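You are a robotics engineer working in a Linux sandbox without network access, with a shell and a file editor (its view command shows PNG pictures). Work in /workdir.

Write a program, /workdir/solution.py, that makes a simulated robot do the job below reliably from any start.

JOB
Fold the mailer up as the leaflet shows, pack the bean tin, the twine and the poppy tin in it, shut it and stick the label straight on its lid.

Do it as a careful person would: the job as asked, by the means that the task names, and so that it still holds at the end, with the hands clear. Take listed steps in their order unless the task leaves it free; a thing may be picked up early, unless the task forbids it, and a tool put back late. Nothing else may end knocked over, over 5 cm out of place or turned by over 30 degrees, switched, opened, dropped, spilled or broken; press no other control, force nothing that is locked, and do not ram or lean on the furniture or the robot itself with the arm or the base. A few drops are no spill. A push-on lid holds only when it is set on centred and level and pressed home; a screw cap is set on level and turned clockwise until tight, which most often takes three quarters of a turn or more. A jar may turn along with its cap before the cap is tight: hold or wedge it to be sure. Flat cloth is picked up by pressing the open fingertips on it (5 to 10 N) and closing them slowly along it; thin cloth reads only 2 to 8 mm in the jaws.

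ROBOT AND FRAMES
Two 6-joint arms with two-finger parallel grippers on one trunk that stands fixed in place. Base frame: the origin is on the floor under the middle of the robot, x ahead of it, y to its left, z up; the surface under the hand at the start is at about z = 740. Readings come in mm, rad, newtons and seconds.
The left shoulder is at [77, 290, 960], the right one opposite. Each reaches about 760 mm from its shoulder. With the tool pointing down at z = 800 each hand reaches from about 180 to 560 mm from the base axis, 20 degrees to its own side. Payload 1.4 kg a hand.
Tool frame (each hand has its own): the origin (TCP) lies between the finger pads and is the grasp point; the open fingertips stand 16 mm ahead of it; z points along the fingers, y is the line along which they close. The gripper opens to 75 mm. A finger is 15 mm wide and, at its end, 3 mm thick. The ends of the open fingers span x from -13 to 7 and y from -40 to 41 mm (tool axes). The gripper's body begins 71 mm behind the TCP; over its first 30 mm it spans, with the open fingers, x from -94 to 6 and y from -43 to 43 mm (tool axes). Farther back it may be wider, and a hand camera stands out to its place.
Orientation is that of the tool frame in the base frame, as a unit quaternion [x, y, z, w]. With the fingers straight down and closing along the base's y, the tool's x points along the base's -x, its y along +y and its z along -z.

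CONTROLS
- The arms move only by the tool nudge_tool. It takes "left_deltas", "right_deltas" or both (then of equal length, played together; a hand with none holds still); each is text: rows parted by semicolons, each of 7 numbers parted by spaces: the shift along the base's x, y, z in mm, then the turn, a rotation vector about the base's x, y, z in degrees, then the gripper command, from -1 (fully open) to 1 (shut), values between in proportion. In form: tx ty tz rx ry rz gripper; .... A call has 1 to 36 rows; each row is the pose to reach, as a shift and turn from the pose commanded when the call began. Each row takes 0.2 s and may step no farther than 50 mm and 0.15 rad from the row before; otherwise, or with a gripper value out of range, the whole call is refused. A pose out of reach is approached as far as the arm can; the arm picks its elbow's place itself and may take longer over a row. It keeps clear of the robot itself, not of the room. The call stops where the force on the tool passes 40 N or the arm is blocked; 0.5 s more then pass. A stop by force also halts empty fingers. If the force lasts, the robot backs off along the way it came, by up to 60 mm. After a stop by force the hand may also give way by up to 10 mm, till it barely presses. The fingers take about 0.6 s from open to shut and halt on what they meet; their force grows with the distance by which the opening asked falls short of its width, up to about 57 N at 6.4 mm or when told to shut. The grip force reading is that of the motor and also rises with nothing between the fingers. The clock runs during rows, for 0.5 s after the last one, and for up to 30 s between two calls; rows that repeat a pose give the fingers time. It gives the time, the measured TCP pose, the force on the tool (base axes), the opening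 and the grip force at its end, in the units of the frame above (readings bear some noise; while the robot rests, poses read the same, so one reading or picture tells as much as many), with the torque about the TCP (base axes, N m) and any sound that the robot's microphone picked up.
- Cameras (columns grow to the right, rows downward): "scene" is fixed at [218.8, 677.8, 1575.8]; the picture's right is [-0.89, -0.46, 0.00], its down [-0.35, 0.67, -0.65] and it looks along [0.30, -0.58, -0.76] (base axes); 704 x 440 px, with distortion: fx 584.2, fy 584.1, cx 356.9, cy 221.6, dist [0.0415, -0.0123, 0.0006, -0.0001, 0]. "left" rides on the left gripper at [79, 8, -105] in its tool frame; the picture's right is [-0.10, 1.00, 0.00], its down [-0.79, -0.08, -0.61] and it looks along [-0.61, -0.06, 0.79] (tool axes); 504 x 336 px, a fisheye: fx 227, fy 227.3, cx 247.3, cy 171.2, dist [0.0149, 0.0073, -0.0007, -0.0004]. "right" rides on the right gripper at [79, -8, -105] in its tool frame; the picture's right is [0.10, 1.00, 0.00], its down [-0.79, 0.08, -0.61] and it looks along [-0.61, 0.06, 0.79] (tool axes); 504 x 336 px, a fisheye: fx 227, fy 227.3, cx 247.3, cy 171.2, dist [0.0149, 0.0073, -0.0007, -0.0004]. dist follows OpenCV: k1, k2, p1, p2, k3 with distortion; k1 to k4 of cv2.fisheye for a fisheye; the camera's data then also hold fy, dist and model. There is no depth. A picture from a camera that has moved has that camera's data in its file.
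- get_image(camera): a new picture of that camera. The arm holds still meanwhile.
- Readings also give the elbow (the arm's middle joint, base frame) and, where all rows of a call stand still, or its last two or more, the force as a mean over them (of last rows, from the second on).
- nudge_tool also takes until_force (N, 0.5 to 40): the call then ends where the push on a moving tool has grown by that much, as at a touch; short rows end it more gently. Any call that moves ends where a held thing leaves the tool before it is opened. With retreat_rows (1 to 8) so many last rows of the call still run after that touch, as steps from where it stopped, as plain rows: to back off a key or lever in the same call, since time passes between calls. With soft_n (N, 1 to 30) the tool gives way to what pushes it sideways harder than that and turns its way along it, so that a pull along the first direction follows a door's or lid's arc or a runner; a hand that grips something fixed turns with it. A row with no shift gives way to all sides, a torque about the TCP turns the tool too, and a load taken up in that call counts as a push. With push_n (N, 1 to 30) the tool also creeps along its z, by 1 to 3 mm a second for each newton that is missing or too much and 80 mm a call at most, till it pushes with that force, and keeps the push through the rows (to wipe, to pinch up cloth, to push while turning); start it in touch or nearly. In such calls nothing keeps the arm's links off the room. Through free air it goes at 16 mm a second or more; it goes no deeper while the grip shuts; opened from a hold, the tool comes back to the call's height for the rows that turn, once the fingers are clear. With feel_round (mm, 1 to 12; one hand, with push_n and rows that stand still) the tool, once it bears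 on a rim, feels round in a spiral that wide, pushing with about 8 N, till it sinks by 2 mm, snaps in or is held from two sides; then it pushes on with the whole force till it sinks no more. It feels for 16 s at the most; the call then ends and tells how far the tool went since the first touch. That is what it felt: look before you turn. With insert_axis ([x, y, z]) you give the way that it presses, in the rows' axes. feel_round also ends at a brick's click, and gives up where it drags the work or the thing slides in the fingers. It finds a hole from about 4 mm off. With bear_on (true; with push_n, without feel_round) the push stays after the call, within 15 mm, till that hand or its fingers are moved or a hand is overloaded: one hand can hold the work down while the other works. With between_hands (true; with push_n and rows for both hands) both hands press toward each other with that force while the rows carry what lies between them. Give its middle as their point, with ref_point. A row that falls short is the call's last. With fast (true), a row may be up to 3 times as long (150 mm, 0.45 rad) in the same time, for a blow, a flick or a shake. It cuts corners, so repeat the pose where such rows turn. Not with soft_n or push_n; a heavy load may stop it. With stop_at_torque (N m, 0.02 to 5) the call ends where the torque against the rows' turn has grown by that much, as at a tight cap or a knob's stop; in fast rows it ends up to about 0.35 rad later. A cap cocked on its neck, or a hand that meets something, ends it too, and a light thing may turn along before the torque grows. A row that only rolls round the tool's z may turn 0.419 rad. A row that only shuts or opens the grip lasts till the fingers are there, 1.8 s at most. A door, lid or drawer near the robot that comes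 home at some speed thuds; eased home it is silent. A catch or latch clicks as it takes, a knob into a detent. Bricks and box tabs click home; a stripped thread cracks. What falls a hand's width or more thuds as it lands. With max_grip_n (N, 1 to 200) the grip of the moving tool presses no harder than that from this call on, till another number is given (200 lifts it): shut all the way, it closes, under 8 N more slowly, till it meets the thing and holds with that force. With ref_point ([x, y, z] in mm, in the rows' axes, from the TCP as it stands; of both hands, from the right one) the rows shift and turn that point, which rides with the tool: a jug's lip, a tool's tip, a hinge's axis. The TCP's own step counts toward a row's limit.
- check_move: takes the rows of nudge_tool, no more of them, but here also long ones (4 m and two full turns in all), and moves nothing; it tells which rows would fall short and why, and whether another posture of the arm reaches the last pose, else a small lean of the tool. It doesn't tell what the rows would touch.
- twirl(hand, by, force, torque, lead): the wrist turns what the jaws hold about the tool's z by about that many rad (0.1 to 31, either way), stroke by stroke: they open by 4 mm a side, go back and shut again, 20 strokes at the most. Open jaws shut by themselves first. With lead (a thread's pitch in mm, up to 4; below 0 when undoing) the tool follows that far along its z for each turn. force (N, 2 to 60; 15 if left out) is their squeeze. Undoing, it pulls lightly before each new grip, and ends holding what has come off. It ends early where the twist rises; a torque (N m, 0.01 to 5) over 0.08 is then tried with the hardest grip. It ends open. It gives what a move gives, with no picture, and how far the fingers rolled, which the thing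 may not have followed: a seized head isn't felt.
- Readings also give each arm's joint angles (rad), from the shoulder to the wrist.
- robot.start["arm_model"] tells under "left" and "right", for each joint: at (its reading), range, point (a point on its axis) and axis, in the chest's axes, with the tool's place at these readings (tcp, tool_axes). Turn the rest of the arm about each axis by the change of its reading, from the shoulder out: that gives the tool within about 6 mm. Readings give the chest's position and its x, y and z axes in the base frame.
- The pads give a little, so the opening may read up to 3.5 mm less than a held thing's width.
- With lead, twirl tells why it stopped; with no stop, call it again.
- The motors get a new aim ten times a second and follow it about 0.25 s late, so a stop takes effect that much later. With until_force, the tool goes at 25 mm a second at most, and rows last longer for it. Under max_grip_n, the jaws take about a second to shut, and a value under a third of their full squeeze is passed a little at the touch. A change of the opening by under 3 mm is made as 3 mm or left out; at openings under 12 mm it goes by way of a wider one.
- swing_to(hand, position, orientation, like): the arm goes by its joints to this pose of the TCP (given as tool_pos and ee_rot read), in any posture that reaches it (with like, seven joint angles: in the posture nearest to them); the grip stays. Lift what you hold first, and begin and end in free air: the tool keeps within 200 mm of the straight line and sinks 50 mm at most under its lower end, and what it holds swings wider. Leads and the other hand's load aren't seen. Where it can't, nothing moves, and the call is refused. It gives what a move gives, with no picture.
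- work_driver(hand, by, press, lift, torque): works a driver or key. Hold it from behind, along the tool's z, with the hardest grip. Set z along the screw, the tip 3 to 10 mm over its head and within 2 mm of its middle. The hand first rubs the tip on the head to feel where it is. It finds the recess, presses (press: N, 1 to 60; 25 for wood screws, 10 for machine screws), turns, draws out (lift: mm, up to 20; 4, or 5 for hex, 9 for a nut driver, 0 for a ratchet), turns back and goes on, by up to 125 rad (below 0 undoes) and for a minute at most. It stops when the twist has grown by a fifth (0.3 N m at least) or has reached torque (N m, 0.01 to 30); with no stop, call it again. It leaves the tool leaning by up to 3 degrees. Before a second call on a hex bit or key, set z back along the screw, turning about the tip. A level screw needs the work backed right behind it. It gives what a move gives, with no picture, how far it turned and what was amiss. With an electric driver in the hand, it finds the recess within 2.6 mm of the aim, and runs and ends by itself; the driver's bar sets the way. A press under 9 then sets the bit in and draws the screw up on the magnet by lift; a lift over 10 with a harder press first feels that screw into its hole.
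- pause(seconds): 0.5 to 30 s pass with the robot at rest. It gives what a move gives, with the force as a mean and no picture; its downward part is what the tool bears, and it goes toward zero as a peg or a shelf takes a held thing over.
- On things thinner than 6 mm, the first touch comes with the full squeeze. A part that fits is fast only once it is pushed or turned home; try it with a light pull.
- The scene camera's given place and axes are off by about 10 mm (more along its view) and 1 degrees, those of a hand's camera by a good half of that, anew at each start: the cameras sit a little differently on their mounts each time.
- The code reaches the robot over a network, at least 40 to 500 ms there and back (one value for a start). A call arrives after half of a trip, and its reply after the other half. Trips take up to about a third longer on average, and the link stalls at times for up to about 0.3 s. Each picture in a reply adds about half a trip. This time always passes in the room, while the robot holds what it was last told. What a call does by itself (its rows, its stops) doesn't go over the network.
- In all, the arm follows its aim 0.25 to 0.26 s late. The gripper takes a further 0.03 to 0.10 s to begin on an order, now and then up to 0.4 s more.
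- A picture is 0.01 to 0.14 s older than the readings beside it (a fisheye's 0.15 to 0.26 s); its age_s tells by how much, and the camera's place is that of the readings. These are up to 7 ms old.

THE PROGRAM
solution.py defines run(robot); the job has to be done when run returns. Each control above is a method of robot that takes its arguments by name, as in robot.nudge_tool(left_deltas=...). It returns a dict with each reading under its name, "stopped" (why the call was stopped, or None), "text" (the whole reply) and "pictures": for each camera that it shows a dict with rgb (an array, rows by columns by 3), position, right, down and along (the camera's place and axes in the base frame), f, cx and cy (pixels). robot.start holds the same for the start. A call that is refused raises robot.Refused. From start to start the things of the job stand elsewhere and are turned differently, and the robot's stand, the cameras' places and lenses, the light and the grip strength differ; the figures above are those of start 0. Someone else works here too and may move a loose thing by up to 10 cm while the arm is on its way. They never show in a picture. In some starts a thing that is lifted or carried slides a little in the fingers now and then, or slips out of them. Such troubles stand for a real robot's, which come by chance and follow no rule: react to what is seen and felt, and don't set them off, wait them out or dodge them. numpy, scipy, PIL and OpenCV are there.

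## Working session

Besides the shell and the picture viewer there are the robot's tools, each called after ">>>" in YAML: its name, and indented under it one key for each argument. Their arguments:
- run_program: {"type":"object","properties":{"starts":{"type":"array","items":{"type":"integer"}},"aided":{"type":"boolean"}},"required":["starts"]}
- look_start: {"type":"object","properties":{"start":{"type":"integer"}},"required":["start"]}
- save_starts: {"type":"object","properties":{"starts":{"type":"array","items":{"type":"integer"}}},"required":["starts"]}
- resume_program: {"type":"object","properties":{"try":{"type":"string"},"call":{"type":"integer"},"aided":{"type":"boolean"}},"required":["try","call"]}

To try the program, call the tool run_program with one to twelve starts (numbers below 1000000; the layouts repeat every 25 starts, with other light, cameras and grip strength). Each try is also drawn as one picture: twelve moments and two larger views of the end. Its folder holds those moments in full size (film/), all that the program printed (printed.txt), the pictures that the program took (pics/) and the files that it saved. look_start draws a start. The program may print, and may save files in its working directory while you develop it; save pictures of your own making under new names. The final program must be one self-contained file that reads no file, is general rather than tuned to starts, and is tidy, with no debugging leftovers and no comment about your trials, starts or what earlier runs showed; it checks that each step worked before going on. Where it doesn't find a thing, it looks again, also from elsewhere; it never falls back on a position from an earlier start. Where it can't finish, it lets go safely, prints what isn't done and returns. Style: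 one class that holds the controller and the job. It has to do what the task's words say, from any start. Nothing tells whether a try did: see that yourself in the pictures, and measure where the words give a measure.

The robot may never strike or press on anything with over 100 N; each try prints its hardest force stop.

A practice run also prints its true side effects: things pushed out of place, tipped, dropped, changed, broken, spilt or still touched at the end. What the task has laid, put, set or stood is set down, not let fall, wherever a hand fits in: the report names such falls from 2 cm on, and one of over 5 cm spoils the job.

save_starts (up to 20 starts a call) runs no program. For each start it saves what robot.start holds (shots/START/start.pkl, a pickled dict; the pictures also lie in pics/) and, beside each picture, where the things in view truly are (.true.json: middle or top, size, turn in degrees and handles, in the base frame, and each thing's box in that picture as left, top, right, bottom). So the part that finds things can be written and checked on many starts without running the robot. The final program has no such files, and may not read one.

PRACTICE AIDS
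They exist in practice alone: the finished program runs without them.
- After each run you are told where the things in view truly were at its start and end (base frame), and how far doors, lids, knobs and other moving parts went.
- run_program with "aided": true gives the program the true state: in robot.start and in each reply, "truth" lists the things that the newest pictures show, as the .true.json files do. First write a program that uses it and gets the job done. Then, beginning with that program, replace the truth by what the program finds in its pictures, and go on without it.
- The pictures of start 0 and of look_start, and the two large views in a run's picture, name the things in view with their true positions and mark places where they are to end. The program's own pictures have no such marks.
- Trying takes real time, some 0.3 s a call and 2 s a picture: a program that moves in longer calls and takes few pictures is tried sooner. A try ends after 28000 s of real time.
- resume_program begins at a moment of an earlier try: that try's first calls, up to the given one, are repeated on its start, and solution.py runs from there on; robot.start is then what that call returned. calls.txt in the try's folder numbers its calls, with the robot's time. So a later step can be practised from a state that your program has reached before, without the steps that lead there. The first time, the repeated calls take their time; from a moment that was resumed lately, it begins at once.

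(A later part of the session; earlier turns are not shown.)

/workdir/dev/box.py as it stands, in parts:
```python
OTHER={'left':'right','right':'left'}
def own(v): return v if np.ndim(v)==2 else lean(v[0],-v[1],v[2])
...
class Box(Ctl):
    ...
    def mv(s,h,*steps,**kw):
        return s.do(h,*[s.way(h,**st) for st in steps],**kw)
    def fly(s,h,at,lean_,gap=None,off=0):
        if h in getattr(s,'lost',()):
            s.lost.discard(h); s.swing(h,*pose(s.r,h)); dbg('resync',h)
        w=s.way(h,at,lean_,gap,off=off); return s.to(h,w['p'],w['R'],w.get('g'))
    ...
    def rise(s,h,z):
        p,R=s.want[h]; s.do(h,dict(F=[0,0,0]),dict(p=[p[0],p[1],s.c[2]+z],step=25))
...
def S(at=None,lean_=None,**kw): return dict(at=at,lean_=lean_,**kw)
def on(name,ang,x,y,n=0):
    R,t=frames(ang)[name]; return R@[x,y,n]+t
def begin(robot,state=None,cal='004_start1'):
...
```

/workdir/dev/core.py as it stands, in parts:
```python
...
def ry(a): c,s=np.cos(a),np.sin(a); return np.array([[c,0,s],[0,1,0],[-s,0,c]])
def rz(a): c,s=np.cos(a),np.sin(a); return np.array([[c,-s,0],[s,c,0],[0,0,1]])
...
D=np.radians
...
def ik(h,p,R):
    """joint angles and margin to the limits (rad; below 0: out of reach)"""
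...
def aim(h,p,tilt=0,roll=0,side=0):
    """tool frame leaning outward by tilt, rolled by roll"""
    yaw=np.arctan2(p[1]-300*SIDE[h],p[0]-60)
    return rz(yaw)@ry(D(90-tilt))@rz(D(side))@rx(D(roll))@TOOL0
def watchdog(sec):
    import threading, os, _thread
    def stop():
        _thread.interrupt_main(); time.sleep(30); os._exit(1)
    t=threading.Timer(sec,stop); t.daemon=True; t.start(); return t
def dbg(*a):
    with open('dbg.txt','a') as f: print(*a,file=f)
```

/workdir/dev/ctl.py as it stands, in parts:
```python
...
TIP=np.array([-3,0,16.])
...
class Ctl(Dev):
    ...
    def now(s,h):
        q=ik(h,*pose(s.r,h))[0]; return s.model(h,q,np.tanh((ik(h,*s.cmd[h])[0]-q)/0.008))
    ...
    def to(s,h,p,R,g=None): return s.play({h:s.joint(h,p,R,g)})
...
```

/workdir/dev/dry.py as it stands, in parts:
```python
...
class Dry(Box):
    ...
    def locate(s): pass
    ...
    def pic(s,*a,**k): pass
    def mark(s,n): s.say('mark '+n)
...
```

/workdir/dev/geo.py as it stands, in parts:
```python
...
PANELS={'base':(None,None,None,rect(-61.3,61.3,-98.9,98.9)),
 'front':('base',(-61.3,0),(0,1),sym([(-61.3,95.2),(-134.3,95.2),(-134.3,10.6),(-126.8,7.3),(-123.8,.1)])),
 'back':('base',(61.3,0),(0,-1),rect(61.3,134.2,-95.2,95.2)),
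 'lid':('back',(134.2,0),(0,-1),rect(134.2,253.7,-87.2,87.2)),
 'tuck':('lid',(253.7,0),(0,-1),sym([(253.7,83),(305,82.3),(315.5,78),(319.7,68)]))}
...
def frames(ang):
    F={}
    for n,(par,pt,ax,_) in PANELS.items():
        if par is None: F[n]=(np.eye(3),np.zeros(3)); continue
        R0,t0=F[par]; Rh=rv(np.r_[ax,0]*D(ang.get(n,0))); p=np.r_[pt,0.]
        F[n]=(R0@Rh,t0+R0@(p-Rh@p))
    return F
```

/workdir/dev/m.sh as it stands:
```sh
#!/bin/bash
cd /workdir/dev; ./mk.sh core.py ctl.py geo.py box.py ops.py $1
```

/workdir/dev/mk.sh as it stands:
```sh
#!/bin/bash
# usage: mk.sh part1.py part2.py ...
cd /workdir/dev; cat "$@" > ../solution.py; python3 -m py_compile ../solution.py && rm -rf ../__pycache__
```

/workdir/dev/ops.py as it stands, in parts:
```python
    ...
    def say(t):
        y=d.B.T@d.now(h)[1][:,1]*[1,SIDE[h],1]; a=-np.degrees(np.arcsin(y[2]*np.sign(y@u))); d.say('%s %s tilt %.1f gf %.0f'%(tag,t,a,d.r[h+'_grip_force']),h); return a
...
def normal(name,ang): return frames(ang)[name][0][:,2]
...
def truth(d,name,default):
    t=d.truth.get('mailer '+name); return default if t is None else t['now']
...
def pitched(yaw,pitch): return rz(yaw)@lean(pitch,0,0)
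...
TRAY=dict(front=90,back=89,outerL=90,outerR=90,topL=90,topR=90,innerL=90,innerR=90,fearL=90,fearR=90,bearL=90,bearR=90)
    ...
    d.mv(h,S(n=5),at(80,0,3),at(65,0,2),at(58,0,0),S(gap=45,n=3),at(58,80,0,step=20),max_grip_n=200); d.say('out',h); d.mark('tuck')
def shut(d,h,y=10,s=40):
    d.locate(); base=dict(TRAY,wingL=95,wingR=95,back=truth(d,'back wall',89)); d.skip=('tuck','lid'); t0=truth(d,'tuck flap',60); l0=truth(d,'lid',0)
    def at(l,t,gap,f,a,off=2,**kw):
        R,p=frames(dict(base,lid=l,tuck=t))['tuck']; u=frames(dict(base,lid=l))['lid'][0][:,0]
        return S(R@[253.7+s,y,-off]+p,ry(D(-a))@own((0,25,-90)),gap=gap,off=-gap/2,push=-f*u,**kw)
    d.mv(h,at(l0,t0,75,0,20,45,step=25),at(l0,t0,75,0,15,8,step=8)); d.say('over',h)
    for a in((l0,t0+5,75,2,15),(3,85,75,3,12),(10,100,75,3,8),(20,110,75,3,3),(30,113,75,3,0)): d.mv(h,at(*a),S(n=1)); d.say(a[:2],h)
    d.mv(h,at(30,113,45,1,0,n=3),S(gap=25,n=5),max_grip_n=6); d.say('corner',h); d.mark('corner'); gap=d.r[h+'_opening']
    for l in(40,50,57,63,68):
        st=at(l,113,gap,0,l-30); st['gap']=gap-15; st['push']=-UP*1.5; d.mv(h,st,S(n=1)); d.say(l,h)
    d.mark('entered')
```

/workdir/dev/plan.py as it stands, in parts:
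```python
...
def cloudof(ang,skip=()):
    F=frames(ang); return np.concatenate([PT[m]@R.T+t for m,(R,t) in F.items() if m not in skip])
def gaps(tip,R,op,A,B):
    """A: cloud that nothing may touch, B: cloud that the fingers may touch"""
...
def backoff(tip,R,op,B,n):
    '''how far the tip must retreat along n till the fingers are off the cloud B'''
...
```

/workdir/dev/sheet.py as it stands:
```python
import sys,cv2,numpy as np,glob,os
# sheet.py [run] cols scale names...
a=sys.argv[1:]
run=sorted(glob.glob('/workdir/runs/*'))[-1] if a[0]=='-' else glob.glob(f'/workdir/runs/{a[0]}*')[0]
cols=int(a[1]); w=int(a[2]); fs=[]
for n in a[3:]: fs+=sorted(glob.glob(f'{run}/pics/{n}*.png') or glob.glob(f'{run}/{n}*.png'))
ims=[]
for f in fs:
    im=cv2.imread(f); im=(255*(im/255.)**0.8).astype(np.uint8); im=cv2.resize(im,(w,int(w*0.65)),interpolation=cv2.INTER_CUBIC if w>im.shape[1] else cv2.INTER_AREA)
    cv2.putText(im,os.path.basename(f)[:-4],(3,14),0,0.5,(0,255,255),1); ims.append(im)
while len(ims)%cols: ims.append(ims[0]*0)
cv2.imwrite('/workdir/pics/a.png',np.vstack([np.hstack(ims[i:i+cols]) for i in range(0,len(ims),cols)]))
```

View /workdir/pics/a.png

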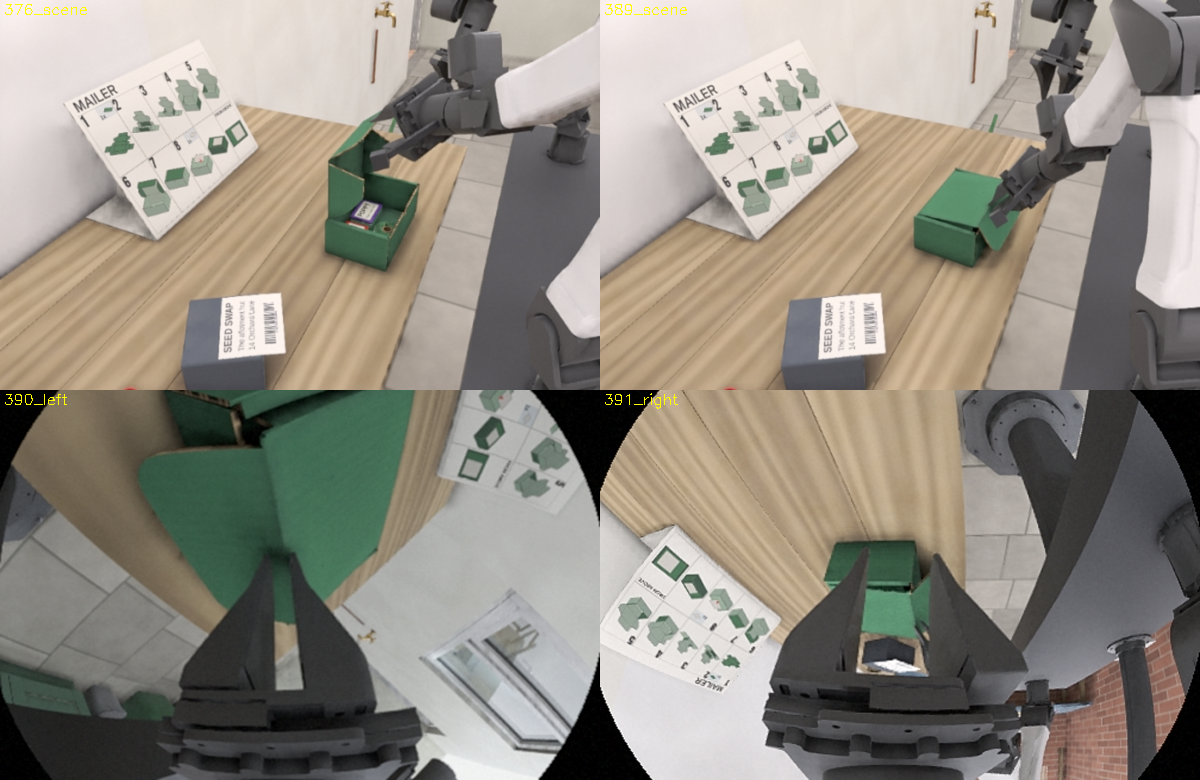

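```bash
cd /workdir/dev; python - <<'E'
s=open('ops.py').read()
a=s.index('def shut(')
s=s[:a]+'''def shut(d,h,y=-10,s=40,bv=(-20,55,-90)):
    o=OTHER[h]; d.locate(); base=dict(TRAY,wingL=95,wingR=95,back=91); d.skip=('tuck','lid'); t0=truth(d,'tuck flap',52); l0=truth(d,'lid',0); tool=lambda a:ry(D(-a))@own((0,25,-90))
    def at(l,t,gap,f,a,off=2,**kw):
        R,p=frames(dict(base,lid=l,tuck=t))['tuck']; u=frames(dict(base,lid=l))['lid'][0][:,0]
        return S(R@[253.7+s,y,-off]+p,tool(a),gap=gap,off=-gap/2,push=-f*u,**kw)
    def top(l,f,a=15,**kw): return S(on('lid',dict(base,lid=l),134.2+85,y,-2),tool(a),gap=75,off=37.5,push=f*normal('lid',dict(base,lid=l)),**kw)
    d.mv(h,at(l0,t0,75,0,20,45,step=25),at(l0,t0,75,0,15,8,step=8)); d.say('over',h)
    for a in((l0,t0+5,75,2,15),(3,80,75,3,12),(12,92,70,3,12),(25,95,62,3,15)): d.mv(h,at(*a),S(n=1)); d.say(a[:2],h)
    d.locate(); d.ang=dict(base,lid=25,tuck=95); d.fly(o,(90,190,110),bv,0); d.mv(o,S((90,60,55),step=20),S((78,22,45),step=10),S((68,22,45),push=(-1,0,0),n=3)); d.say('braced',o); d.mark('braced'); d.ang=None
    for a in((30,108,60,3.5,18),(38,116,58,3.5,22),(48,116,55,3.5,26),(57,116,52,3.5,30),(65,113,50,3.5,35)): d.mv(h,at(*a),S(n=1)); d.say(a[:2],h)
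    d.mark('entered')
    for a in((66,1,20),(75,2),(85,2.5),(90,5),(90,10)): d.mv(h,top(*a,n=3),S(n=1)); d.say(a,h)
    d.mv(h,top(90,0,n=3),top(75,0),top(50,0)); d.say('off',h); d.mark('shut')
'''
open('ops.py','w').write(s)
E
python dry.py "d.fly('right',(-70,270,170),(10,20,-75));d.fly('left',(0,250,160),(10,40,-75));tuck(d,'left');d.ang=None;shut(d,'left')" "[(385,-55)]" | tail -n +4
cat > e12.py <<'E'
def run(robot):
    watchdog(1200); h='left'
    d=begin(robot,'049/tuck'); shut(d,h); d.pic('scene'); d.pic('left')
E
./m.sh e12.py
```

```text
   out l:f+/lid:-2 l:f-/lid:-2 l:body/wingL:9
   braced ikr:-0.45 hands:30 r:body/wingL:8 r:f+/back:3 r:f-/back:2
   (30, 108) hands:34
```

```bash
cd /workdir/dev; python - <<'E'
from plan import *
base=dict(front=90,back=90,outerL=90,outerR=90,topL=90,topR=90,innerL=90,innerR=90,fearL=90,fearR=90,bearL=90,bearR=90,wingL=95,wingR=95,lid=28,tuck=95)
res=[]
for a in(-30,-20,-10,0,10):
 for i in(20,30,40,50,60):
  for ro in(-90,-60,-30,0,30,60,90):
    R=own((a,i,ro)); tip=np.array([62.,25,50]); Bc=cloudof(base,[m for m in PANELS if m!='back']); off=backoff(tip,R,0,Bc,np.array([1.,0,0])); p=tip+[off,0,0]
    c,who,t=gaps(p,R,0,cloudof(base,('back',)),Bc); ms=[ik('left',np.array([385,y0,741.5])+q-R@TIP,R)[1] for y0 in(55,0) for q in(p,p+[15,90,40])]
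    if min(ms)>0.1 and c>8: res.append((a,i,ro,round(off),round(c),who,np.round(ms,2)))
for r in res: print(*r)
E
```

```text
(no output)
```

```bash
cd /workdir/dev; python - <<'E'
from plan import *
base=dict(front=90,back=90,outerL=90,outerR=90,topL=90,topR=90,innerL=90,innerR=90,fearL=90,fearR=90,bearL=90,bearR=90,wingL=95,wingR=95,lid=28,tuck=95)
res=[]
for a in(-30,-20,-10,0):
 for i in(20,35,50,60):
  for ro in(-90,-60,-30,0,30,60,90):
    R=own((a,i,ro)); tip=np.array([62.,25,58]); Bc=cloudof(base,[m for m in PANELS if m not in('back','lid')]); off=backoff(tip,R,0,Bc,np.array([1.,0,0])); p=tip+[off,0,0]
    c,who,t=gaps(p,R,0,cloudof(base,('back','lid')),Bc); ms=[ik('left',np.array([385,y0,741.5])+q-R@TIP,R)[1] for y0 in(55,0) for q in(p,p+[15,70,30])]
    if min(ms[:2])>0.05 and c>3 and off<14: res.append((a,i,ro,round(off),round(c),who,np.round(ms,2)))
for r in res: print(*r)
E
```

```text
-20 20 90 4 3 f+ [0.3 0.1 0.2 0.1]
-20 35 -90 4 12 body [0.3 0.1 0.3 0.1]
-10 20 -90 5 9 body [0.5 0.3 0.3 0.3]
-10 20 -60 8 12 body [0.4 0.3 0.2 0.2]
-10 20 -30 8 8 cam [0.3 0.2 0.1 0.1]
-10 20 30 9 6 cam [0.4 0.2 0.3 0.3]
-10 20 60 8 9 body [0.5 0.3 0.5 0.3]
-10 35 -90 6 4 body [0.6 0.4 0.7 0.5]
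-10 35 -60 9 11 body [0.6 0.3 0.5 0.4]
-10 35 -30 8 19 cam [0.5 0.3 0.4 0.3]
-10 35 60 8 5 body [0.6 0.4 0.7 0.5]
-10 50 -90 7 3 body [0.7 0.4 0.7 0.6]
-10 50 -60 9 7 body [0.7 0.4 0.7 0.5]
-10 50 -30 8 18 f+ [0.7 0.3 0.6 0.5]
-10 50 0 8 7 f+ [0.6 0.3 0.6 0.5]
-10 50 60 8 9 body [0.7 0.4 0.7 0.6]
-10 60 -60 10 6 f- [0.5 0.3 0.5 0.5]
-10 60 -30 8 13 f+ [0.5 0.3 0.5 0.5]
-10 60 0 8 5 f+ [0.5 0.2 0.5 0.5]
-10 60 60 9 5 f+ [0.5 0.3 0.5 0.5]
0 20 -60 11 5 body [0.7 0.6 0.5 0.6]
0 20 -30 11 5 cam [0.7 0.5 0.5 0.5]
0 35 -30 11 13 body [0.8 0.6 0.8 0.7]
0 50 -30 12 11 body [0.7 0.7 0.7 0.7]
0 50 0 9 3 f+ [0.7 0.7 0.7 0.7]
0 50 60 12 4 f+ [0.7 0.7 0.6 0.7]
0 60 -30 12 8 body [0.5 0.5 0.6 0.5]
```

```bash
cd /workdir/dev; sed -i "s/bv=(-20,55,-90)/bv=(-10,50,-30)/; s/d.fly(o,(90,190,110),bv,0); d.mv(o,S((90,60,55),step=20),S((78,22,45),step=10),S((68,22,45),/d.fly(o,(90,170,110),(0,40,-30),0); d.mv(o,S((92,70,70),bv,step=20),S((82,25,56),step=10),S((70,25,56),/" ops.py; python dry.py "d.fly('right',(-70,270,170),(10,20,-75));d.fly('left',(0,250,160),(10,40,-75));tuck(d,'left');d.ang=None;shut(d,'left')" "[(385,-55)]" | tail -n +5; ./m.sh e12.py
```

```text
   braced r:f-/back:0 r:f+/back:2
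```

>>> resume_program:
  try: "049_start1"
  call: 312
  aided: true

```text
start 1: the program ran to its end; ended at 847 s after 20 calls; force stops 0; side effects: seed box back is still touched; seed box flap is still touched; picture: runs/050_start1/film.png
truly, at the start (base frame, mm): mailer middle [372.0, -52.0, 741.0], turned -90.0 degrees; bean tin middle [578.0, -306.0, 748.0], turned -135.0 degrees; mailer inside top [376.0, -52.0, 743.0], turned -90.0 degrees; twine middle [727.0, -370.0, 749.0], turned 165.0 degrees; poppy tin middle [491.0, -406.0, 748.0], turned 135.0 degrees; label middle [456.0, 309.0, 815.0], turned -59.0 degrees; mailer left front ear middle [276.0, 71.0, 741.0], turned to -0.0 degrees (shut 90.0, open 0.0); mailer front wall middle [275.0, -52.0, 741.0], turned to 0.0 degrees (shut 90.0, open 0.0); mailer left outer wall middle [373.0, 83.0, 741.0], turned to 0.0 degrees (shut 90.0, open 0.0); mailer left wall top middle [373.0, 123.0, 741.0], turned to 0.0 degrees (shut 90.0, open 0.0); mailer left inner wall middle [373.0, 162.0, 741.0], turned to 0.0 degrees (shut 90.0, open 0.0); mailer left back ear middle [469.0, 70.0, 741.0], turned to 0.0 degrees (shut 90.0, open 0.0); mailer right front ear middle [275.0, -175.0, 741.0], turned to -0.0 degrees (shut 90.0, open 0.0); mailer back wall middle [470.0, -53.0, 741.0], turned to -0.0 degrees (shut 90.0, open 0.0); mailer right outer wall middle [372.0, -187.0, 741.0], turned to 0.0 degrees (shut 90.0, open 0.0); mailer right wall top middle [372.0, -227.0, 741.0], turned to 0.0 degrees (shut 90.0, open 0.0)
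truly, at the end (base frame, mm): mailer middle [386.0, -55.0, 741.0], turned -96.0 degrees; bean tin middle [422.0, -15.0, 751.0], turned -95.0 degrees; twine middle [356.0, -51.0, 752.0], turned 159.0 degrees; poppy tin middle [414.0, -100.0, 751.0], turned -93.0 degrees; label middle [456.0, 309.0, 815.0], turned -59.0 degrees; mailer tuck flap middle [314.0, -47.0, 853.0], turned to 61.7 degrees (shut 90.0, open 0.0); mailer back wall middle [447.0, -61.0, 778.0], turned to 91.0 degrees (shut 90.0, open 0.0); mailer lid middle [394.0, -56.0, 843.0], turned to 60.7 degrees (shut 90.0, open 0.0); mailer right lid wing middle [372.0, -136.0, 819.0], turned to 100.6 degrees (shut 90.0, open 0.0); mailer right wall top middle [376.0, -149.0, 815.0], turned to 82.3 degrees (shut 90.0, open 0.0); mailer right inner wall middle [377.0, -146.0, 779.0], turned to 97.1 degrees (shut 90.0, open 0.0); mailer front wall middle [326.0, -48.0, 778.0], turned to 90.7 degrees (shut 90.0, open 0.0); mailer right outer wall middle [376.0, -153.0, 778.0], turned to 89.7 degrees (shut 90.0, open 0.0); mailer left lid wing middle [389.0, 27.0, 819.0], turned to 100.6 degrees (shut 90.0, open 0.0); mailer left wall top middle [396.0, 40.0, 815.0], turned to 82.0 degrees (shut 90.0, open 0.0); mailer left front ear middle [363.0, 43.0, 776.0], turned to 89.6 degrees (shut 90.0, open 0.0)
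truly, parts that move: mailer left front ear turns from 90 (shut) to 0 (open) degrees: -0 at the start, -0 to 89.6 on the way, 89.6 at the end; mailer front wall turns from 90 (shut) to 0 (open) degrees: 0 at the start, 0 to 91.1 on the way, 90.7 at the end; mailer left outer wall turns from 90 (shut) to 0 (open) degrees: 0 at the start, 0 to 89.7 on the way, 89.7 at the end; mailer left wall top turns from 90 (shut) to 0 (open) degrees: 0 at the start, 0 to 82 on the way, 82 at the end; mailer left inner wall turns from 90 (shut) to 0 (open) degrees: 0 at the start, 0 to 97.4 on the way, 97.4 at the end; mailer left back ear turns from 90 (shut) to 0 (open) degrees: 0 at the start, 0 to 89.6 on the way, 89.6 at the end; mailer right front ear turns from 90 (shut) to 0 (open) degrees: -0 at the start, -0 to -0 on the way, -0 at the end; mailer back wall turns from 90 (shut) to 0 (open) degrees: -0 at the start, -0 to 91.1 on the way, 91 at the end
```

```bash
cd /workdir; cat $(ls -d runs/* | tail -1)/dbg.txt | cut -c1-200 | head -50; python dev/sheet.py - 2 600 '*'
```

```text
313 812s over l at [ 69.  -9. 232.] err [ 1.  1. -1.] F [12. -9.  6.] op 75 lid=2 tuckflap=46 
314 813s (-0.4, 56.7) l at [ 58.  -7. 220.] err [-4.  3. -5.] F [11. -9.  6.] op 75 lid=5 tuckflap=59 
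315 815s (3, 80) l at [ 44.  -7. 203.] err [-5.  3. -3.] F [ 7. -6.  4.] op 75 back=91 lid=10 tuckflap=78 
316 817s (12, 92) l at [ 28.  -6. 190.] err [0. 4. 2.] F [ 8. -7.  7.] op 70 lid=16 tuckflap=89 
317 819s (25, 95) l at [ -0.  -7. 170.] err [-2.  3.  1.] F [ 6. -6.  6.] op 62 lid=31 tuckflap=91 
319 825s braced r at [70. 24. 53.] err [ 0. -1. -3.] F [12. -1. -3.] op 0  
MARK braced call 319
320 827s (30, 108) l at [-11.  -6. 154.] err [-10.   4.  -2.] F [ 4. -6.  4.] op 59 lid=40 tuckflap=95 
321 828s (38, 116) l at [-21.  -6. 136.] err [-14.   4.  -5.] F [ 3. -6.  3.] op 59 lid=50 tuckflap=98 
322 830s (48, 116) l at [-28.  -4. 118.] err [-10.   6.  -7.] F [ 3. -6.  2.] op 55 lid=60 tuckflap=100 (387, -54, 741, -3, 0)
323 832s (57, 116) l at [-35.  -3.  99.] err [-10.   7. -11.] F [-3.  4.  4.] op 53 lid=70 tuckflap=94 (389, -53, 741, -5, 0)
324 833s (65, 113) l at [-38.  -2.  86.] err [ -7.   8. -10.] F [-4.  0.  6.] op 50 lid=76 tuckflap=89 (392, -53, 741, -6, 0)
MARK entered call 324
325 835s (66, 1, 20) l at [-51.  -9.  93.] err [ 2.  1. -2.] F [-5.  6.  1.] op 75 lid=69 tuckflap=69 (387, -55, 741, -6, 0)
326 837s (75, 2) l at [-56.  -9.  84.] err [ 2.  1. -2.] F [-4.  6.  2.] op 75 lid=77 tuckflap=57 
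327 839s (85, 2.5) l at [-59. -10.  74.] err [ 2. -0.  3.] F [ 1. -1.  9.] op 75 lid=83 (386, -55, 741, -6, 0)
328 840s (90, 5) l at [-59. -10.  71.] err [3. 0. 8.] F [-3.  3. 15.] op 75  
329 842s (90, 10) l at [-60. -10.  69.] err [1. 0. 5.] F [-2.  2. 17.] op 75  
330 845s off l at [-46. -11. 120.] err [-5. -1.  2.] F [-2. -1. -4.] op 75 lid=61 tuckflap=62 
MARK shut call 330
```

View /workdir/pics/a.png

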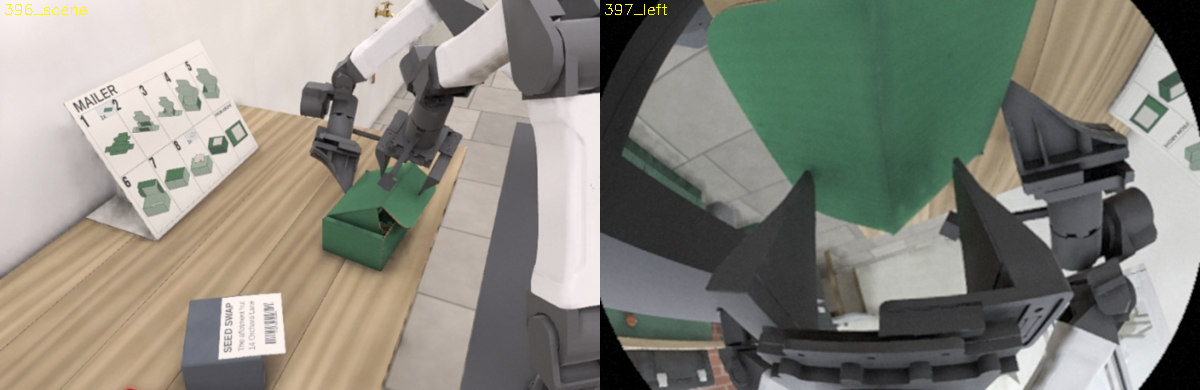

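```bash
cd /workdir/dev; python - <<'E'
s=open('ops.py').read()
s=s.replace("def shut(d,h,y=-10,s=40,","def shut(d,h,y=-14,s=55,")
s=s.replace("(3,80,75,3,12),(12,92,70,3,12),(25,95,62,3,15))","(3,80,75,3,12),(12,92,75,3,12),(22,95,72,3,15))")
s=s.replace("((30,108,60,3.5,18),(38,116,58,3.5,22),(48,116,55,3.5,26),(57,116,52,3.5,30),(65,113,50,3.5,35))","((24,108,72,4,15),(28,118,70,4.5,18),(36,120,68,4.5,22),(45,120,65,4.5,26),(53,120,62,4.5,30),(60,118,60,4.5,33))")
s=s.replace("S((70,25,56),push=(-1,0,0),n=3)","S((70,25,56),push=(-2,0,0),n=3)")
open('ops.py','w').write(s)
E
./m.sh e12.py
```

```text
(no output)
```

>>> resume_program:
  try: "049_start1"
  call: 312
  aided: true

```text
start 1: the program ran to its end; ended at 849 s after 21 calls; force stops 0; side effects: seed box flap is still touched; picture: runs/051_start1/film.png
truly, at the start (base frame, mm): mailer middle [372.0, -52.0, 741.0], turned -90.0 degrees; bean tin middle [578.0, -306.0, 748.0], turned -135.0 degrees; mailer inside top [376.0, -52.0, 743.0], turned -90.0 degrees; twine middle [727.0, -370.0, 749.0], turned 165.0 degrees; poppy tin middle [491.0, -406.0, 748.0], turned 135.0 degrees; label middle [456.0, 309.0, 815.0], turned -59.0 degrees; mailer left front ear middle [276.0, 71.0, 741.0], turned to -0.0 degrees (shut 90.0, open 0.0); mailer front wall middle [275.0, -52.0, 741.0], turned to 0.0 degrees (shut 90.0, open 0.0); mailer left outer wall middle [373.0, 83.0, 741.0], turned to 0.0 degrees (shut 90.0, open 0.0); mailer left wall top middle [373.0, 123.0, 741.0], turned to 0.0 degrees (shut 90.0, open 0.0); mailer left inner wall middle [373.0, 162.0, 741.0], turned to 0.0 degrees (shut 90.0, open 0.0); mailer left back ear middle [469.0, 70.0, 741.0], turned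 to 0.0 degrees (shut 90.0, open 0.0); mailer right front ear middle [275.0, -175.0, 741.0], turned to -0.0 degrees (shut 90.0, open 0.0); mailer back wall middle [470.0, -53.0, 741.0], turned to -0.0 degrees (shut 90.0, open 0.0); mailer right outer wall middle [372.0, -187.0, 741.0], turned to 0.0 degrees (shut 90.0, open 0.0); mailer right wall top middle [372.0, -227.0, 741.0], turned to 0.0 degrees (shut 90.0, open 0.0)
truly, at the end (base frame, mm): mailer middle [341.0, -63.0, 741.0], turned -96.0 degrees; bean tin middle [377.0, -20.0, 751.0], turned -97.0 degrees; mailer inside top [345.0, -63.0, 743.0], turned -96.0 degrees; twine middle [311.0, -55.0, 752.0], turned 157.0 degrees; poppy tin middle [369.0, -107.0, 751.0], turned -95.0 degrees; label middle [456.0, 309.0, 815.0], turned -59.0 degrees; mailer lid middle [378.0, -67.0, 870.0], turned to 22.2 degrees (shut 90.0, open 0.0); mailer tuck flap middle [322.0, -61.0, 925.0], turned to 65.1 degrees (shut 90.0, open 0.0); mailer back wall middle [402.0, -69.0, 778.0], turned to 91.0 degrees (shut 90.0, open 0.0); mailer left lid wing middle [362.0, 17.0, 859.0], turned to 100.5 degrees (shut 90.0, open 0.0); mailer right lid wing middle [345.0, -146.0, 859.0], turned to 100.6 degrees (shut 90.0, open 0.0); mailer left wall top middle [352.0, 32.0, 815.0], turned to 82.0 degrees (shut 90.0, open 0.0); mailer front wall middle [280.0, -57.0, 778.0], turned to 89.9 degrees (shut 90.0, open 0.0); mailer right wall top middle [331.0, -158.0, 815.0], turned to 82.3 degrees (shut 90.0, open 0.0); mailer left inner wall middle [351.0, 28.0, 779.0], turned to 97.4 degrees (shut 90.0, open 0.0); mailer right inner wall middle [332.0, -154.0, 779.0], turned to 97.1 degrees (shut 90.0, open 0.0)
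truly, parts that move: mailer left front ear turns from 90 (shut) to 0 (open) degrees: -0 at the start, -0 to -0 on the way, -0 at the end; mailer front wall turns from 90 (shut) to 0 (open) degrees: 0 at the start, 0 to 89.9 on the way, 89.9 at the end; mailer left outer wall turns from 90 (shut) to 0 (open) degrees: 0 at the start, 0 to 89.7 on the way, 89.7 at the end; mailer left wall top turns from 90 (shut) to 0 (open) degrees: 0 at the start, 0 to 82 on the way, 82 at the end; mailer left inner wall turns from 90 (shut) to 0 (open) degrees: 0 at the start, 0 to 97.4 on the way, 97.4 at the end; mailer left back ear turns from 90 (shut) to 0 (open) degrees: 0 at the start, 0 to 0 on the way, 0 at the end; mailer right front ear turns from 90 (shut) to 0 (open) degrees: -0 at the start, -0 to 89.6 on the way, 89.6 at the end; mailer back wall turns from 90 (shut) to 0 (open) degrees: -0 at the start, -0 to 91.1 on the way, 91 at the end
```

```bash
cd /workdir; cat $(ls -d runs/* | tail -1)/dbg.txt | cut -c1-200 | head -50
```

```text
313 812s over l at [ 56. -13. 241.] err [ 0.  1. -1.] F [ 12. -10.   6.] op 75  
314 813s (-0.4, 56.7) l at [ 46. -10. 226.] err [-4.  4. -7.] F [ 9. -8.  4.] op 75 lid=5 tuckflap=59 
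315 815s (3, 80) l at [ 30. -10. 201.] err [-4.  4. -6.] F [ 9. -9.  5.] op 75 back=91 lid=10 tuckflap=81 
316 817s (12, 92) l at [ 16.  -9. 183.] err [-0.  5. -2.] F [ 8. -7.  6.] op 75 lid=18 tuckflap=91 
317 819s (22, 95) l at [ -2. -10. 168.] err [-1.  4. -0.] F [ 7. -6.  5.] op 72 lid=28 tuckflap=93 
319 825s braced r at [69. 24. 53.] err [-1. -1. -3.] F [12. -1. -4.] op 0 tuckflap=95 (383, -55, 741, -2, 0)
MARK braced call 319
320 827s (24, 108) l at [ -3.  -9. 146.] err [-6.  5. -9.] F [-2. -1.  6.] op 72 lid=32 tuckflap=110 
321 829s (28, 118) l at [  5.   1. 129.] err [  1.  15. -14.] F [ 7. -7. -0.] op 69 lid=16 tuckflap=66 (380, -53, 741, -3, 0)
322 831s (36, 120) l at [  1.   1. 123.] err [ 5. 15. -8.] F [ 6. -6.  1.] op 69 lid=20 tuckflap=69 
323 832s (45, 120) l at [ -0.  -1. 117.] err [12. 13. -0.] F [ 5. -4.  0.] op 65 lid=24 tuckflap=72 (379, -53, 741, -3, 0)
324 834s (53, 120) l at [ -1.  -3. 109.] err [16. 11.  5.] F [ 1. -0.  5.] op 62 lid=29 tuckflap=76 
325 835s (60, 118) l at [ -2.  -5. 106.] err [20.  9. 13.] F [-2.  2.  9.] op 61 lid=33 (379, -55, 742, -3, 0)
MARK entered call 325
326 837s (66, 1, 20) l at [-36. -18. 110.] err [16. -4. 15.] F [ 0. -0. -3.] op 75 lid=29 tuckflap=69 (350, -62, 741, -6, 0)
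327 839s (75, 2) l at [-39. -21. 108.] err [20. -7. 22.] F [-6.  8.  8.] op 75 lid=27 tuckflap=72 (348, -63, 741, -6, 0)
328 841s (85, 2.5) l at [-37. -23. 103.] err [24. -9. 31.] F [-2.  2. 18.] op 75 lid=30 tuckflap=78 (350, -64, 742, -6, 0)
329 843s (90, 5) l at [-32. -25.  99.] err [ 29. -11.  35.] F [-2.  2. 18.] op 75 lid=37 (351, -65, 747, -5, 5)
330 844s (90, 10) l at [-30. -24.  94.] err [ 31. -10.  31.] F [-2.  2. 20.] op 75 lid=41 tuckflap=81 (351, -65, 750, -5, 8)
331 847s off l at [-39. -17. 122.] err [ 2. -3.  4.] F [-1. -1. -5.] op 75 lid=22 tuckflap=65 (341, -63, 741, -6, 0)
MARK shut call 331
```

```bash
cd /workdir/dev; cat > e12.py <<'E'
def run(robot):
    watchdog(1200); h='left'; y=-14
    d=begin(robot,'051/braced'); base=dict(TRAY,back=91); tool=lambda a:ry(D(-a))@own((0,25,-90))
    def at(l,t,s,gap,f,a,ft=1.2,off=2,**kw):
        R,p=frames(dict(base,lid=l,tuck=t))['tuck']
        return S(R@[253.7+s,y,-off]+p,tool(a),gap=gap,off=-gap/2,push=R@[ft,0,f],**kw)
    def top(l,f,a=15,**kw): return S(on('lid',dict(base,lid=l),134.2+85,y,-2),tool(a),gap=75,off=37.5,push=f*normal('lid',dict(base,lid=l)),**kw)
    def say(t):
        R,p=frames(dict(base,lid=truth(d,'lid',0),tuck=truth(d,'tuck flap',0)))['tuck']; P,Q=d.now(h); m=d.truth['mailer']
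        q=R.T@(rz(D(m['yaw']+90)).T@(P-Q[:,1]*d.r[h+'_opening']/2-np.r_[m['centre'][:2],741.5])-p); d.say('%s s=%.0f n=%.0f'%(t,q[0]-253.7,q[2]),h)
    say('start')
    for a in((27,100,44,72,3.3,15,.4),(28,106,44,72,3.4,15,.8),(29,112,44,70,3.5,16),(32,116,44,68,3.5,18),(38,117,44,66,3.5,22),(45,117,44,62,3.5,26),(52,117,44,60,3.5,29),(58,117,44,58,3.5,32),(63,115,44,56,3.5,35)): d.mv(h,at(*a),S(n=1)); say(a[:2])
    d.mark('entered')
    for a in((64,1,20),(75,2),(85,2.5),(90,5),(90,10)): d.mv(h,top(*a,n=3),S(n=1)); d.say(a,h)
    d.mv(h,top(90,0,n=3),top(75,0),top(50,0)); d.say('off',h); d.mark('shut')
E
./m.sh e12.py
```

```text
(no output)
```

>>> resume_program:
  try: "051_start1"
  call: 319
  aided: true

```text
start 1: the program ran to its end; ended at 851 s after 15 calls; force stops 0; side effects: seed box lid is still touched; seed box flap is still touched; picture: runs/052_start1/film.png
truly, at the start (base frame, mm): mailer middle [372.0, -52.0, 741.0], turned -90.0 degrees; bean tin middle [578.0, -306.0, 748.0], turned -135.0 degrees; mailer inside top [376.0, -52.0, 743.0], turned -90.0 degrees; twine middle [727.0, -370.0, 749.0], turned 165.0 degrees; poppy tin middle [491.0, -406.0, 748.0], turned 135.0 degrees; label middle [456.0, 309.0, 815.0], turned -59.0 degrees; mailer left front ear middle [276.0, 71.0, 741.0], turned to -0.0 degrees (shut 90.0, open 0.0); mailer front wall middle [275.0, -52.0, 741.0], turned to 0.0 degrees (shut 90.0, open 0.0); mailer left outer wall middle [373.0, 83.0, 741.0], turned to 0.0 degrees (shut 90.0, open 0.0); mailer left wall top middle [373.0, 123.0, 741.0], turned to 0.0 degrees (shut 90.0, open 0.0); mailer left inner wall middle [373.0, 162.0, 741.0], turned to 0.0 degrees (shut 90.0,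 open 0.0); mailer left back ear middle [469.0, 70.0, 741.0], turned to 0.0 degrees (shut 90.0, open 0.0); mailer right front ear middle [275.0, -175.0, 741.0], turned to -0.0 degrees (shut 90.0, open 0.0); mailer back wall middle [470.0, -53.0, 741.0], turned to -0.0 degrees (shut 90.0, open 0.0); mailer right outer wall middle [372.0, -187.0, 741.0], turned to 0.0 degrees (shut 90.0, open 0.0); mailer right wall top middle [372.0, -227.0, 741.0], turned to 0.0 degrees (shut 90.0, open 0.0)
truly, at the end (base frame, mm): mailer middle [353.0, -61.0, 741.0], turned -92.0 degrees; bean tin middle [383.0, -17.0, 751.0], turned -92.0 degrees; mailer inside top [357.0, -61.0, 743.0], turned -92.0 degrees; twine middle [320.0, -58.0, 752.0], turned 161.0 degrees; poppy tin middle [380.0, -107.0, 751.0], turned -92.0 degrees; label middle [456.0, 309.0, 815.0], turned -59.0 degrees; mailer tuck flap middle [328.0, -60.0, 893.0], turned to 104.8 degrees (shut 90.0, open 0.0); mailer lid middle [382.0, -63.0, 866.0], turned to 30.3 degrees (shut 90.0, open 0.0); mailer back wall middle [414.0, -64.0, 778.0], turned to 90.8 degrees (shut 90.0, open 0.0); mailer right lid wing middle [356.0, -143.0, 852.0], turned to 100.6 degrees (shut 90.0, open 0.0); mailer left lid wing middle [362.0, 20.0, 852.0], turned to 100.5 degrees (shut 90.0, open 0.0); mailer front wall middle [291.0, -59.0, 778.0], turned to 89.9 degrees (shut 90.0, open 0.0); mailer right wall top middle [349.0, -156.0, 815.0], turned to 82.3 degrees (shut 90.0, open 0.0); mailer left wall top middle [357.0, 34.0, 815.0], turned to 82.0 degrees (shut 90.0, open 0.0); mailer right inner wall middle [349.0, -153.0, 779.0], turned to 97.1 degrees (shut 90.0, open 0.0); mailer right outer wall middle [348.0, -160.0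, 778.0], turned to 89.7 degrees (shut 90.0, open 0.0)
truly, parts that move: mailer left front ear turns from 90 (shut) to 0 (open) degrees: -0 at the start, -0 to -0 on the way, -0 at the end; mailer front wall turns from 90 (shut) to 0 (open) degrees: 0 at the start, 0 to 89.9 on the way, 89.9 at the end; mailer left outer wall turns from 90 (shut) to 0 (open) degrees: 0 at the start, 0 to 89.7 on the way, 89.7 at the end; mailer left wall top turns from 90 (shut) to 0 (open) degrees: 0 at the start, 0 to 82 on the way, 82 at the end; mailer left inner wall turns from 90 (shut) to 0 (open) degrees: 0 at the start, 0 to 97.4 on the way, 97.4 at the end; mailer left back ear turns from 90 (shut) to 0 (open) degrees: 0 at the start, 0 to 0 on the way, 0 at the end; mailer right front ear turns from 90 (shut) to 0 (open) degrees: -0 at the start, -0 to 89.6 on the way, 89.6 at the end; mailer back wall turns from 90 (shut) to 0 (open) degrees: -0 at the start, -0 to 91.1 on the way, 90.8 at the end
```

```bash
cd /workdir; cat $(ls -d runs/* | tail -1)/dbg.txt | cut -c1-200 | head -50
```

```text
319 825s start s=43 n=-4 l at [ -2. -10. 168.] err [-1.  4. -1.] F [ 6. -6.  4.] op 72  
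320 827s (27, 100) s=42 n=-4 l at [ -0. -10. 156.] err [-3.  4. -6.] F [-3.  0.  6.] op 72 lid=30 tuckflap=105 
321 828s (28, 106) s=42 n=-4 l at [  1.  -9. 151.] err [-3.  5. -6.] F [-3.  1.  6.] op 72 tuckflap=111 
322 829s (29, 112) s=57 n=-3 l at [ -0.  -8. 145.] err [-5.  6. -8.] F [ 6. -7.  3.] op 72 lid=26 tuckflap=114 (383, -54, 741, -3, 0)
323 831s (32, 116) s=57 n=-3 l at [ -3.  -8. 144.] err [-6.  6. -3.] F [ 4. -5.  4.] op 68 lid=28 (384, -54, 741, -3, 0)
324 832s (38, 117) s=57 n=-2 l at [ -9.  -7. 137.] err [-5.  7. -2.] F [ 3. -6.  3.] op 65 lid=33 
325 834s (45, 117) s=57 n=-2 l at [-16.  -8. 126.] err [-4.  6. -2.] F [ 3. -5.  3.] op 62 lid=40 
326 836s (52, 117) s=57 n=-2 l at [-21.  -8. 117.] err [-3.  6.  1.] F [ 2. -6.  3.] op 60 lid=45 (385, -54, 741, -3, 0)
327 837s (58, 117) s=54 n=-2 l at [-26. -10. 107.] err [-3.  4.  1.] F [-3.  2.  9.] op 58 lid=52 (385, -55, 742, -3, 0)
   >> 328 ['stopped in row 2 (left hand): the held thing left the tool; the commanded pose is now the measured one']
328 839s (63, 115) s=50 n=-2 l at [-27. -10.  99.] err [0. 0. 0.] F [-1.  0.  2.] op 55 lid=59 (386, -55, 741, -3, 0)
MARK entered call 328
329 840s (64, 1, 20) l at [-33. -19. 114.] err [19. -5. 17.] F [-3.  6.  4.] op 75 lid=41 tuckflap=99 (378, -60, 741, -1, 0)
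330 842s (75, 2) l at [-31. -19. 115.] err [28. -5. 29.] F [-6.  8.  8.] op 75  (378, -60, 742, -1, 0)
331 844s (85, 2.5) l at [-28. -25. 103.] err [ 33. -11.  32.] F [ 0.  3. 14.] op 75 lid=43 tuckflap=106 (377, -63, 741, 1, 0)
332 846s (90, 5) l at [-26. -24.  93.] err [ 36. -10.  29.] F [-0.  5. 14.] op 75 lid=47 tuckflap=111 
333 848s (90, 10) l at [-27. -24.  87.] err [ 35. -10.  23.] F [ 0.  2. 16.] op 75 lid=50 tuckflap=114 (377, -63, 742, 1, 0)
334 850s off l at [-40. -18. 122.] err [ 1. -4.  3.] F [-2. -0. -5.] op 75 lid=30 tuckflap=105 (353, -61, 741, -2, 0)
MARK shut call 334
```

```bash
cd /workdir/dev; python - <<'E'
s=open('e12.py').read()
a=s.index("    for a in((27"); b=s.index("    d.mark('entered')")
s=s[:a]+"    for a in((29,100,38,75,3.5,15,0),(31,108,38,75,4,15,0.3),(35,114,38,75,4.3,15,.6),(45,115,38,75,4.3,18),(55,115,38,75,4.3,20),(63,114,38,72,4.3,20),(68,112,36,66,4.3,17),(72,108,32,58,4,12)): d.mv(h,at(*a),S(n=1)); say(a[:2])\n"+s[b:]
s=s.replace("134.2+85","134.2+70").replace("((64,1,20),(75,2),(85,2.5),(90,5),(90,10))","((73,2.5),(82,2.5),(90,4),(90,10))")
open('e12.py','w').write(s)
E
./m.sh e12.py
```

```text
(no output)
```

>>> resume_program:
  try: "051_start1"
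  call: 319
  aided: true

```text
start 1: the program ran to its end; ended at 848 s after 13 calls; force stops 0; side effects: none; picture: runs/053_start1/film.png
truly, at the start (base frame, mm): mailer middle [372.0, -52.0, 741.0], turned -90.0 degrees; bean tin middle [578.0, -306.0, 748.0], turned -135.0 degrees; mailer inside top [376.0, -52.0, 743.0], turned -90.0 degrees; twine middle [727.0, -370.0, 749.0], turned 165.0 degrees; poppy tin middle [491.0, -406.0, 748.0], turned 135.0 degrees; label middle [456.0, 309.0, 815.0], turned -59.0 degrees; mailer left front ear middle [276.0, 71.0, 741.0], turned to -0.0 degrees (shut 90.0, open 0.0); mailer front wall middle [275.0, -52.0, 741.0], turned to 0.0 degrees (shut 90.0, open 0.0); mailer left outer wall middle [373.0, 83.0, 741.0], turned to 0.0 degrees (shut 90.0, open 0.0); mailer left wall top middle [373.0, 123.0, 741.0], turned to 0.0 degrees (shut 90.0, open 0.0); mailer left inner wall middle [373.0, 162.0, 741.0], turned to 0.0 degrees (shut 90.0, open 0.0); mailer left back ear middle [469.0, 70.0, 741.0], turned to 0.0 degrees (shut 90.0, open 0.0); mailer right front ear middle [275.0, -175.0, 741.0], turned to -0.0 degrees (shut 90.0, open 0.0); mailer back wall middle [470.0, -53.0, 741.0], turned to -0.0 degrees (shut 90.0, open 0.0); mailer right outer wall middle [372.0, -187.0, 741.0], turned to 0.0 degrees (shut 90.0, open 0.0); mailer right wall top middle [372.0, -227.0, 741.0], turned to 0.0 degrees (shut 90.0, open 0.0)
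truly, at the end (base frame, mm): mailer middle [379.0, -59.0, 741.0], turned -93.0 degrees; bean tin middle [411.0, -14.0, 751.0], turned -93.0 degrees; twine middle [348.0, -52.0, 752.0], turned 160.0 degrees; label middle [456.0, 309.0, 815.0], turned -59.0 degrees; mailer lid middle [384.0, -59.0, 838.0], turned to 65.9 degrees (shut 90.0, open 0.0); mailer tuck flap middle [325.0, -55.0, 829.0], turned to 104.9 degrees (shut 90.0, open 0.0); mailer back wall middle [440.0, -62.0, 778.0], turned to 91.0 degrees (shut 90.0, open 0.0); mailer front wall middle [317.0, -55.0, 778.0], turned to 89.2 degrees (shut 90.0, open 0.0); mailer right lid wing middle [369.0, -140.0, 813.0], turned to 100.6 degrees (shut 90.0, open 0.0); mailer left lid wing middle [379.0, 24.0, 813.0], turned to 100.6 degrees (shut 90.0, open 0.0); mailer right wall top middle [374.0, -154.0, 815.0], turned to 82.3 degrees (shut 90.0, open 0.0); mailer right inner wall middle [374.0, -150.0, 779.0], turned to 97.1 degrees (shut 90.0, open 0.0); mailer right outer wall middle [373.0, -157.0, 778.0], turned to 89.7 degrees (shut 90.0, open 0.0); mailer left wall top middle [385.0, 37.0, 815.0], turned to 82.0 degrees (shut 90.0, open 0.0); mailer left inner wall middle [385.0, 33.0, 779.0], turned to 97.4 degrees (shut 90.0, open 0.0); mailer left outer wall middle [385.0, 40.0, 778.0], turned to 89.7 degrees (shut 90.0, open 0.0)
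truly, parts that move: mailer left front ear turns from 90 (shut) to 0 (open) degrees: -0 at the start, -0 to -0 on the way, -0 at the end; mailer front wall turns from 90 (shut) to 0 (open) degrees: 0 at the start, 0 to 89.9 on the way, 89.2 at the end; mailer left outer wall turns from 90 (shut) to 0 (open) degrees: 0 at the start, 0 to 89.7 on the way, 89.7 at the end; mailer left wall top turns from 90 (shut) to 0 (open) degrees: 0 at the start, 0 to 82 on the way, 82 at the end; mailer left inner wall turns from 90 (shut) to 0 (open) degrees: 0 at the start, 0 to 97.4 on the way, 97.4 at the end; mailer left back ear turns from 90 (shut) to 0 (open) degrees: 0 at the start, 0 to 0 on the way, 0 at the end; mailer right front ear turns from 90 (shut) to 0 (open) degrees: -0 at the start, -0 to -0 on the way, -0 at the end; mailer back wall turns from 90 (shut) to 0 (open) degrees: -0 at the start, -0 to 91 on the way, 91 at the end
```

```bash
cd /workdir; cat $(ls -d runs/* | tail -1)/dbg.txt | cut -c1-200 | head -50
```

```text
319 825s start s=43 n=-4 l at [ -2. -10. 168.] err [-1.  4. -1.] F [ 6. -6.  4.] op 72  
320 827s (29, 100) s=42 n=-4 l at [  7.  -9. 160.] err [ 1.  5. -3.] F [-8.  7.  1.] op 75 tuckflap=108 
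321 828s (31, 108) s=42 n=-3 l at [  8.  -9. 154.] err [ 1.  5. -3.] F [-2. -2.  8.] op 75 tuckflap=114 
322 829s (35, 114) s=41 n=-2 l at [  2.  -9. 144.] err [-3.  5. -3.] F [-2.  1.  8.] op 75 lid=35 
323 831s (45, 115) s=44 n=-2 l at [ -6.  -9. 133.] err [-1.  5.  1.] F [ 4. -6.  4.] op 75 lid=42 
324 833s (55, 115) s=43 n=-1 l at [-12.  -9. 117.] err [-1.  5.  2.] F [ 3. -5.  3.] op 75 lid=51 
325 834s (63, 114) s=44 n=-1 l at [-16.  -9.  96.] err [ 1.  5. -4.] F [-1. -1.  5.] op 72 lid=62 (385, -55, 742, -3, 0)
326 836s (68, 112) s=44 n=0 l at [-15. -11.  92.] err [6. 3. 2.] F [-9.  7.  3.] op 66  (387, -57, 741, -3, 0)
   >> 327 ['stopped in row 2 (left hand): the held thing left the tool; the commanded pose is now the measured one']
327 838s (72, 108) s=34 n=1 l at [-14. -14.  97.] err [0. 0. 0.] F [-1. -1.  2.] op 58 lid=64 (391, -59, 742, -2, 0)
MARK entered call 327
328 840s (73, 2.5) l at [-33. -16.  93.] err [10. -2.  8.] F [ 7. -6.  3.] op 75 front=89 lid=60 tuckflap=105 (380, -58, 741, -3, 0)
329 842s (82, 2.5) l at [-33. -17.  85.] err [12. -3. 12.] F [ 3.  1. 12.] op 75 lid=66 (380, -58, 742, -3, 0)
330 843s (90, 4) l at [-33. -17.  84.] err [13. -3. 20.] F [ 2.  2. 17.] op 74  
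331 845s (90, 10) l at [-34. -17.  82.] err [12. -3. 18.] F [-0.  4. 22.] op 74  
332 848s off l at [-26. -15. 112.] err [ 3. -1.  3.] F [-1. -1. -4.] op 75  (379, -59, 741, -3, 0)
MARK shut call 332
```

```bash
cd /workdir/dev; cat > e13.py <<'E'
def run(robot):
    watchdog(1200); h='left'
    d=begin(robot,'053/shut'); d.mv('right',S((95,80,80),push=(0,0,0),step=20)); d.fly('right',(30,230,150),(10,30,-30)); d.rise(h,160); d.locate(); base=dict(TRAY,back=91)
    def top(l,f,off=2,**kw): return S(on('lid',dict(base,lid=l),134.2+95,0,-off),(10,15,-90),gap=0,push=f*normal('lid',dict(base,lid=l)),**kw)
    d.mv(h,top(60,0,20))
    for a in((66,1.5),(75,2.5),(82,3),(89,4),(89,8),(89,14)): d.mv(h,top(*a,n=3),S(n=2)); d.say(a,h)
    d.mv(h,top(89,0,n=3),top(75,0),top(60,0,20)); d.say('off',h); d.fly(h,(-30,200,200),(10,20,-75)); d.mv(h,S(n=20)); d.say('later',h); d.mark('pressed'); d.pic('scene')
    d.to(h,[400,300,950],aim(h,[400,300],25)); d.pic(h); d.to(h,[380,260,880],pitched(D(31),45)); d.pic(h); dbg(d.truth['label'],d.truth.get('label feeder'))
E
./m.sh e13.py
```

```text
(no output)
```

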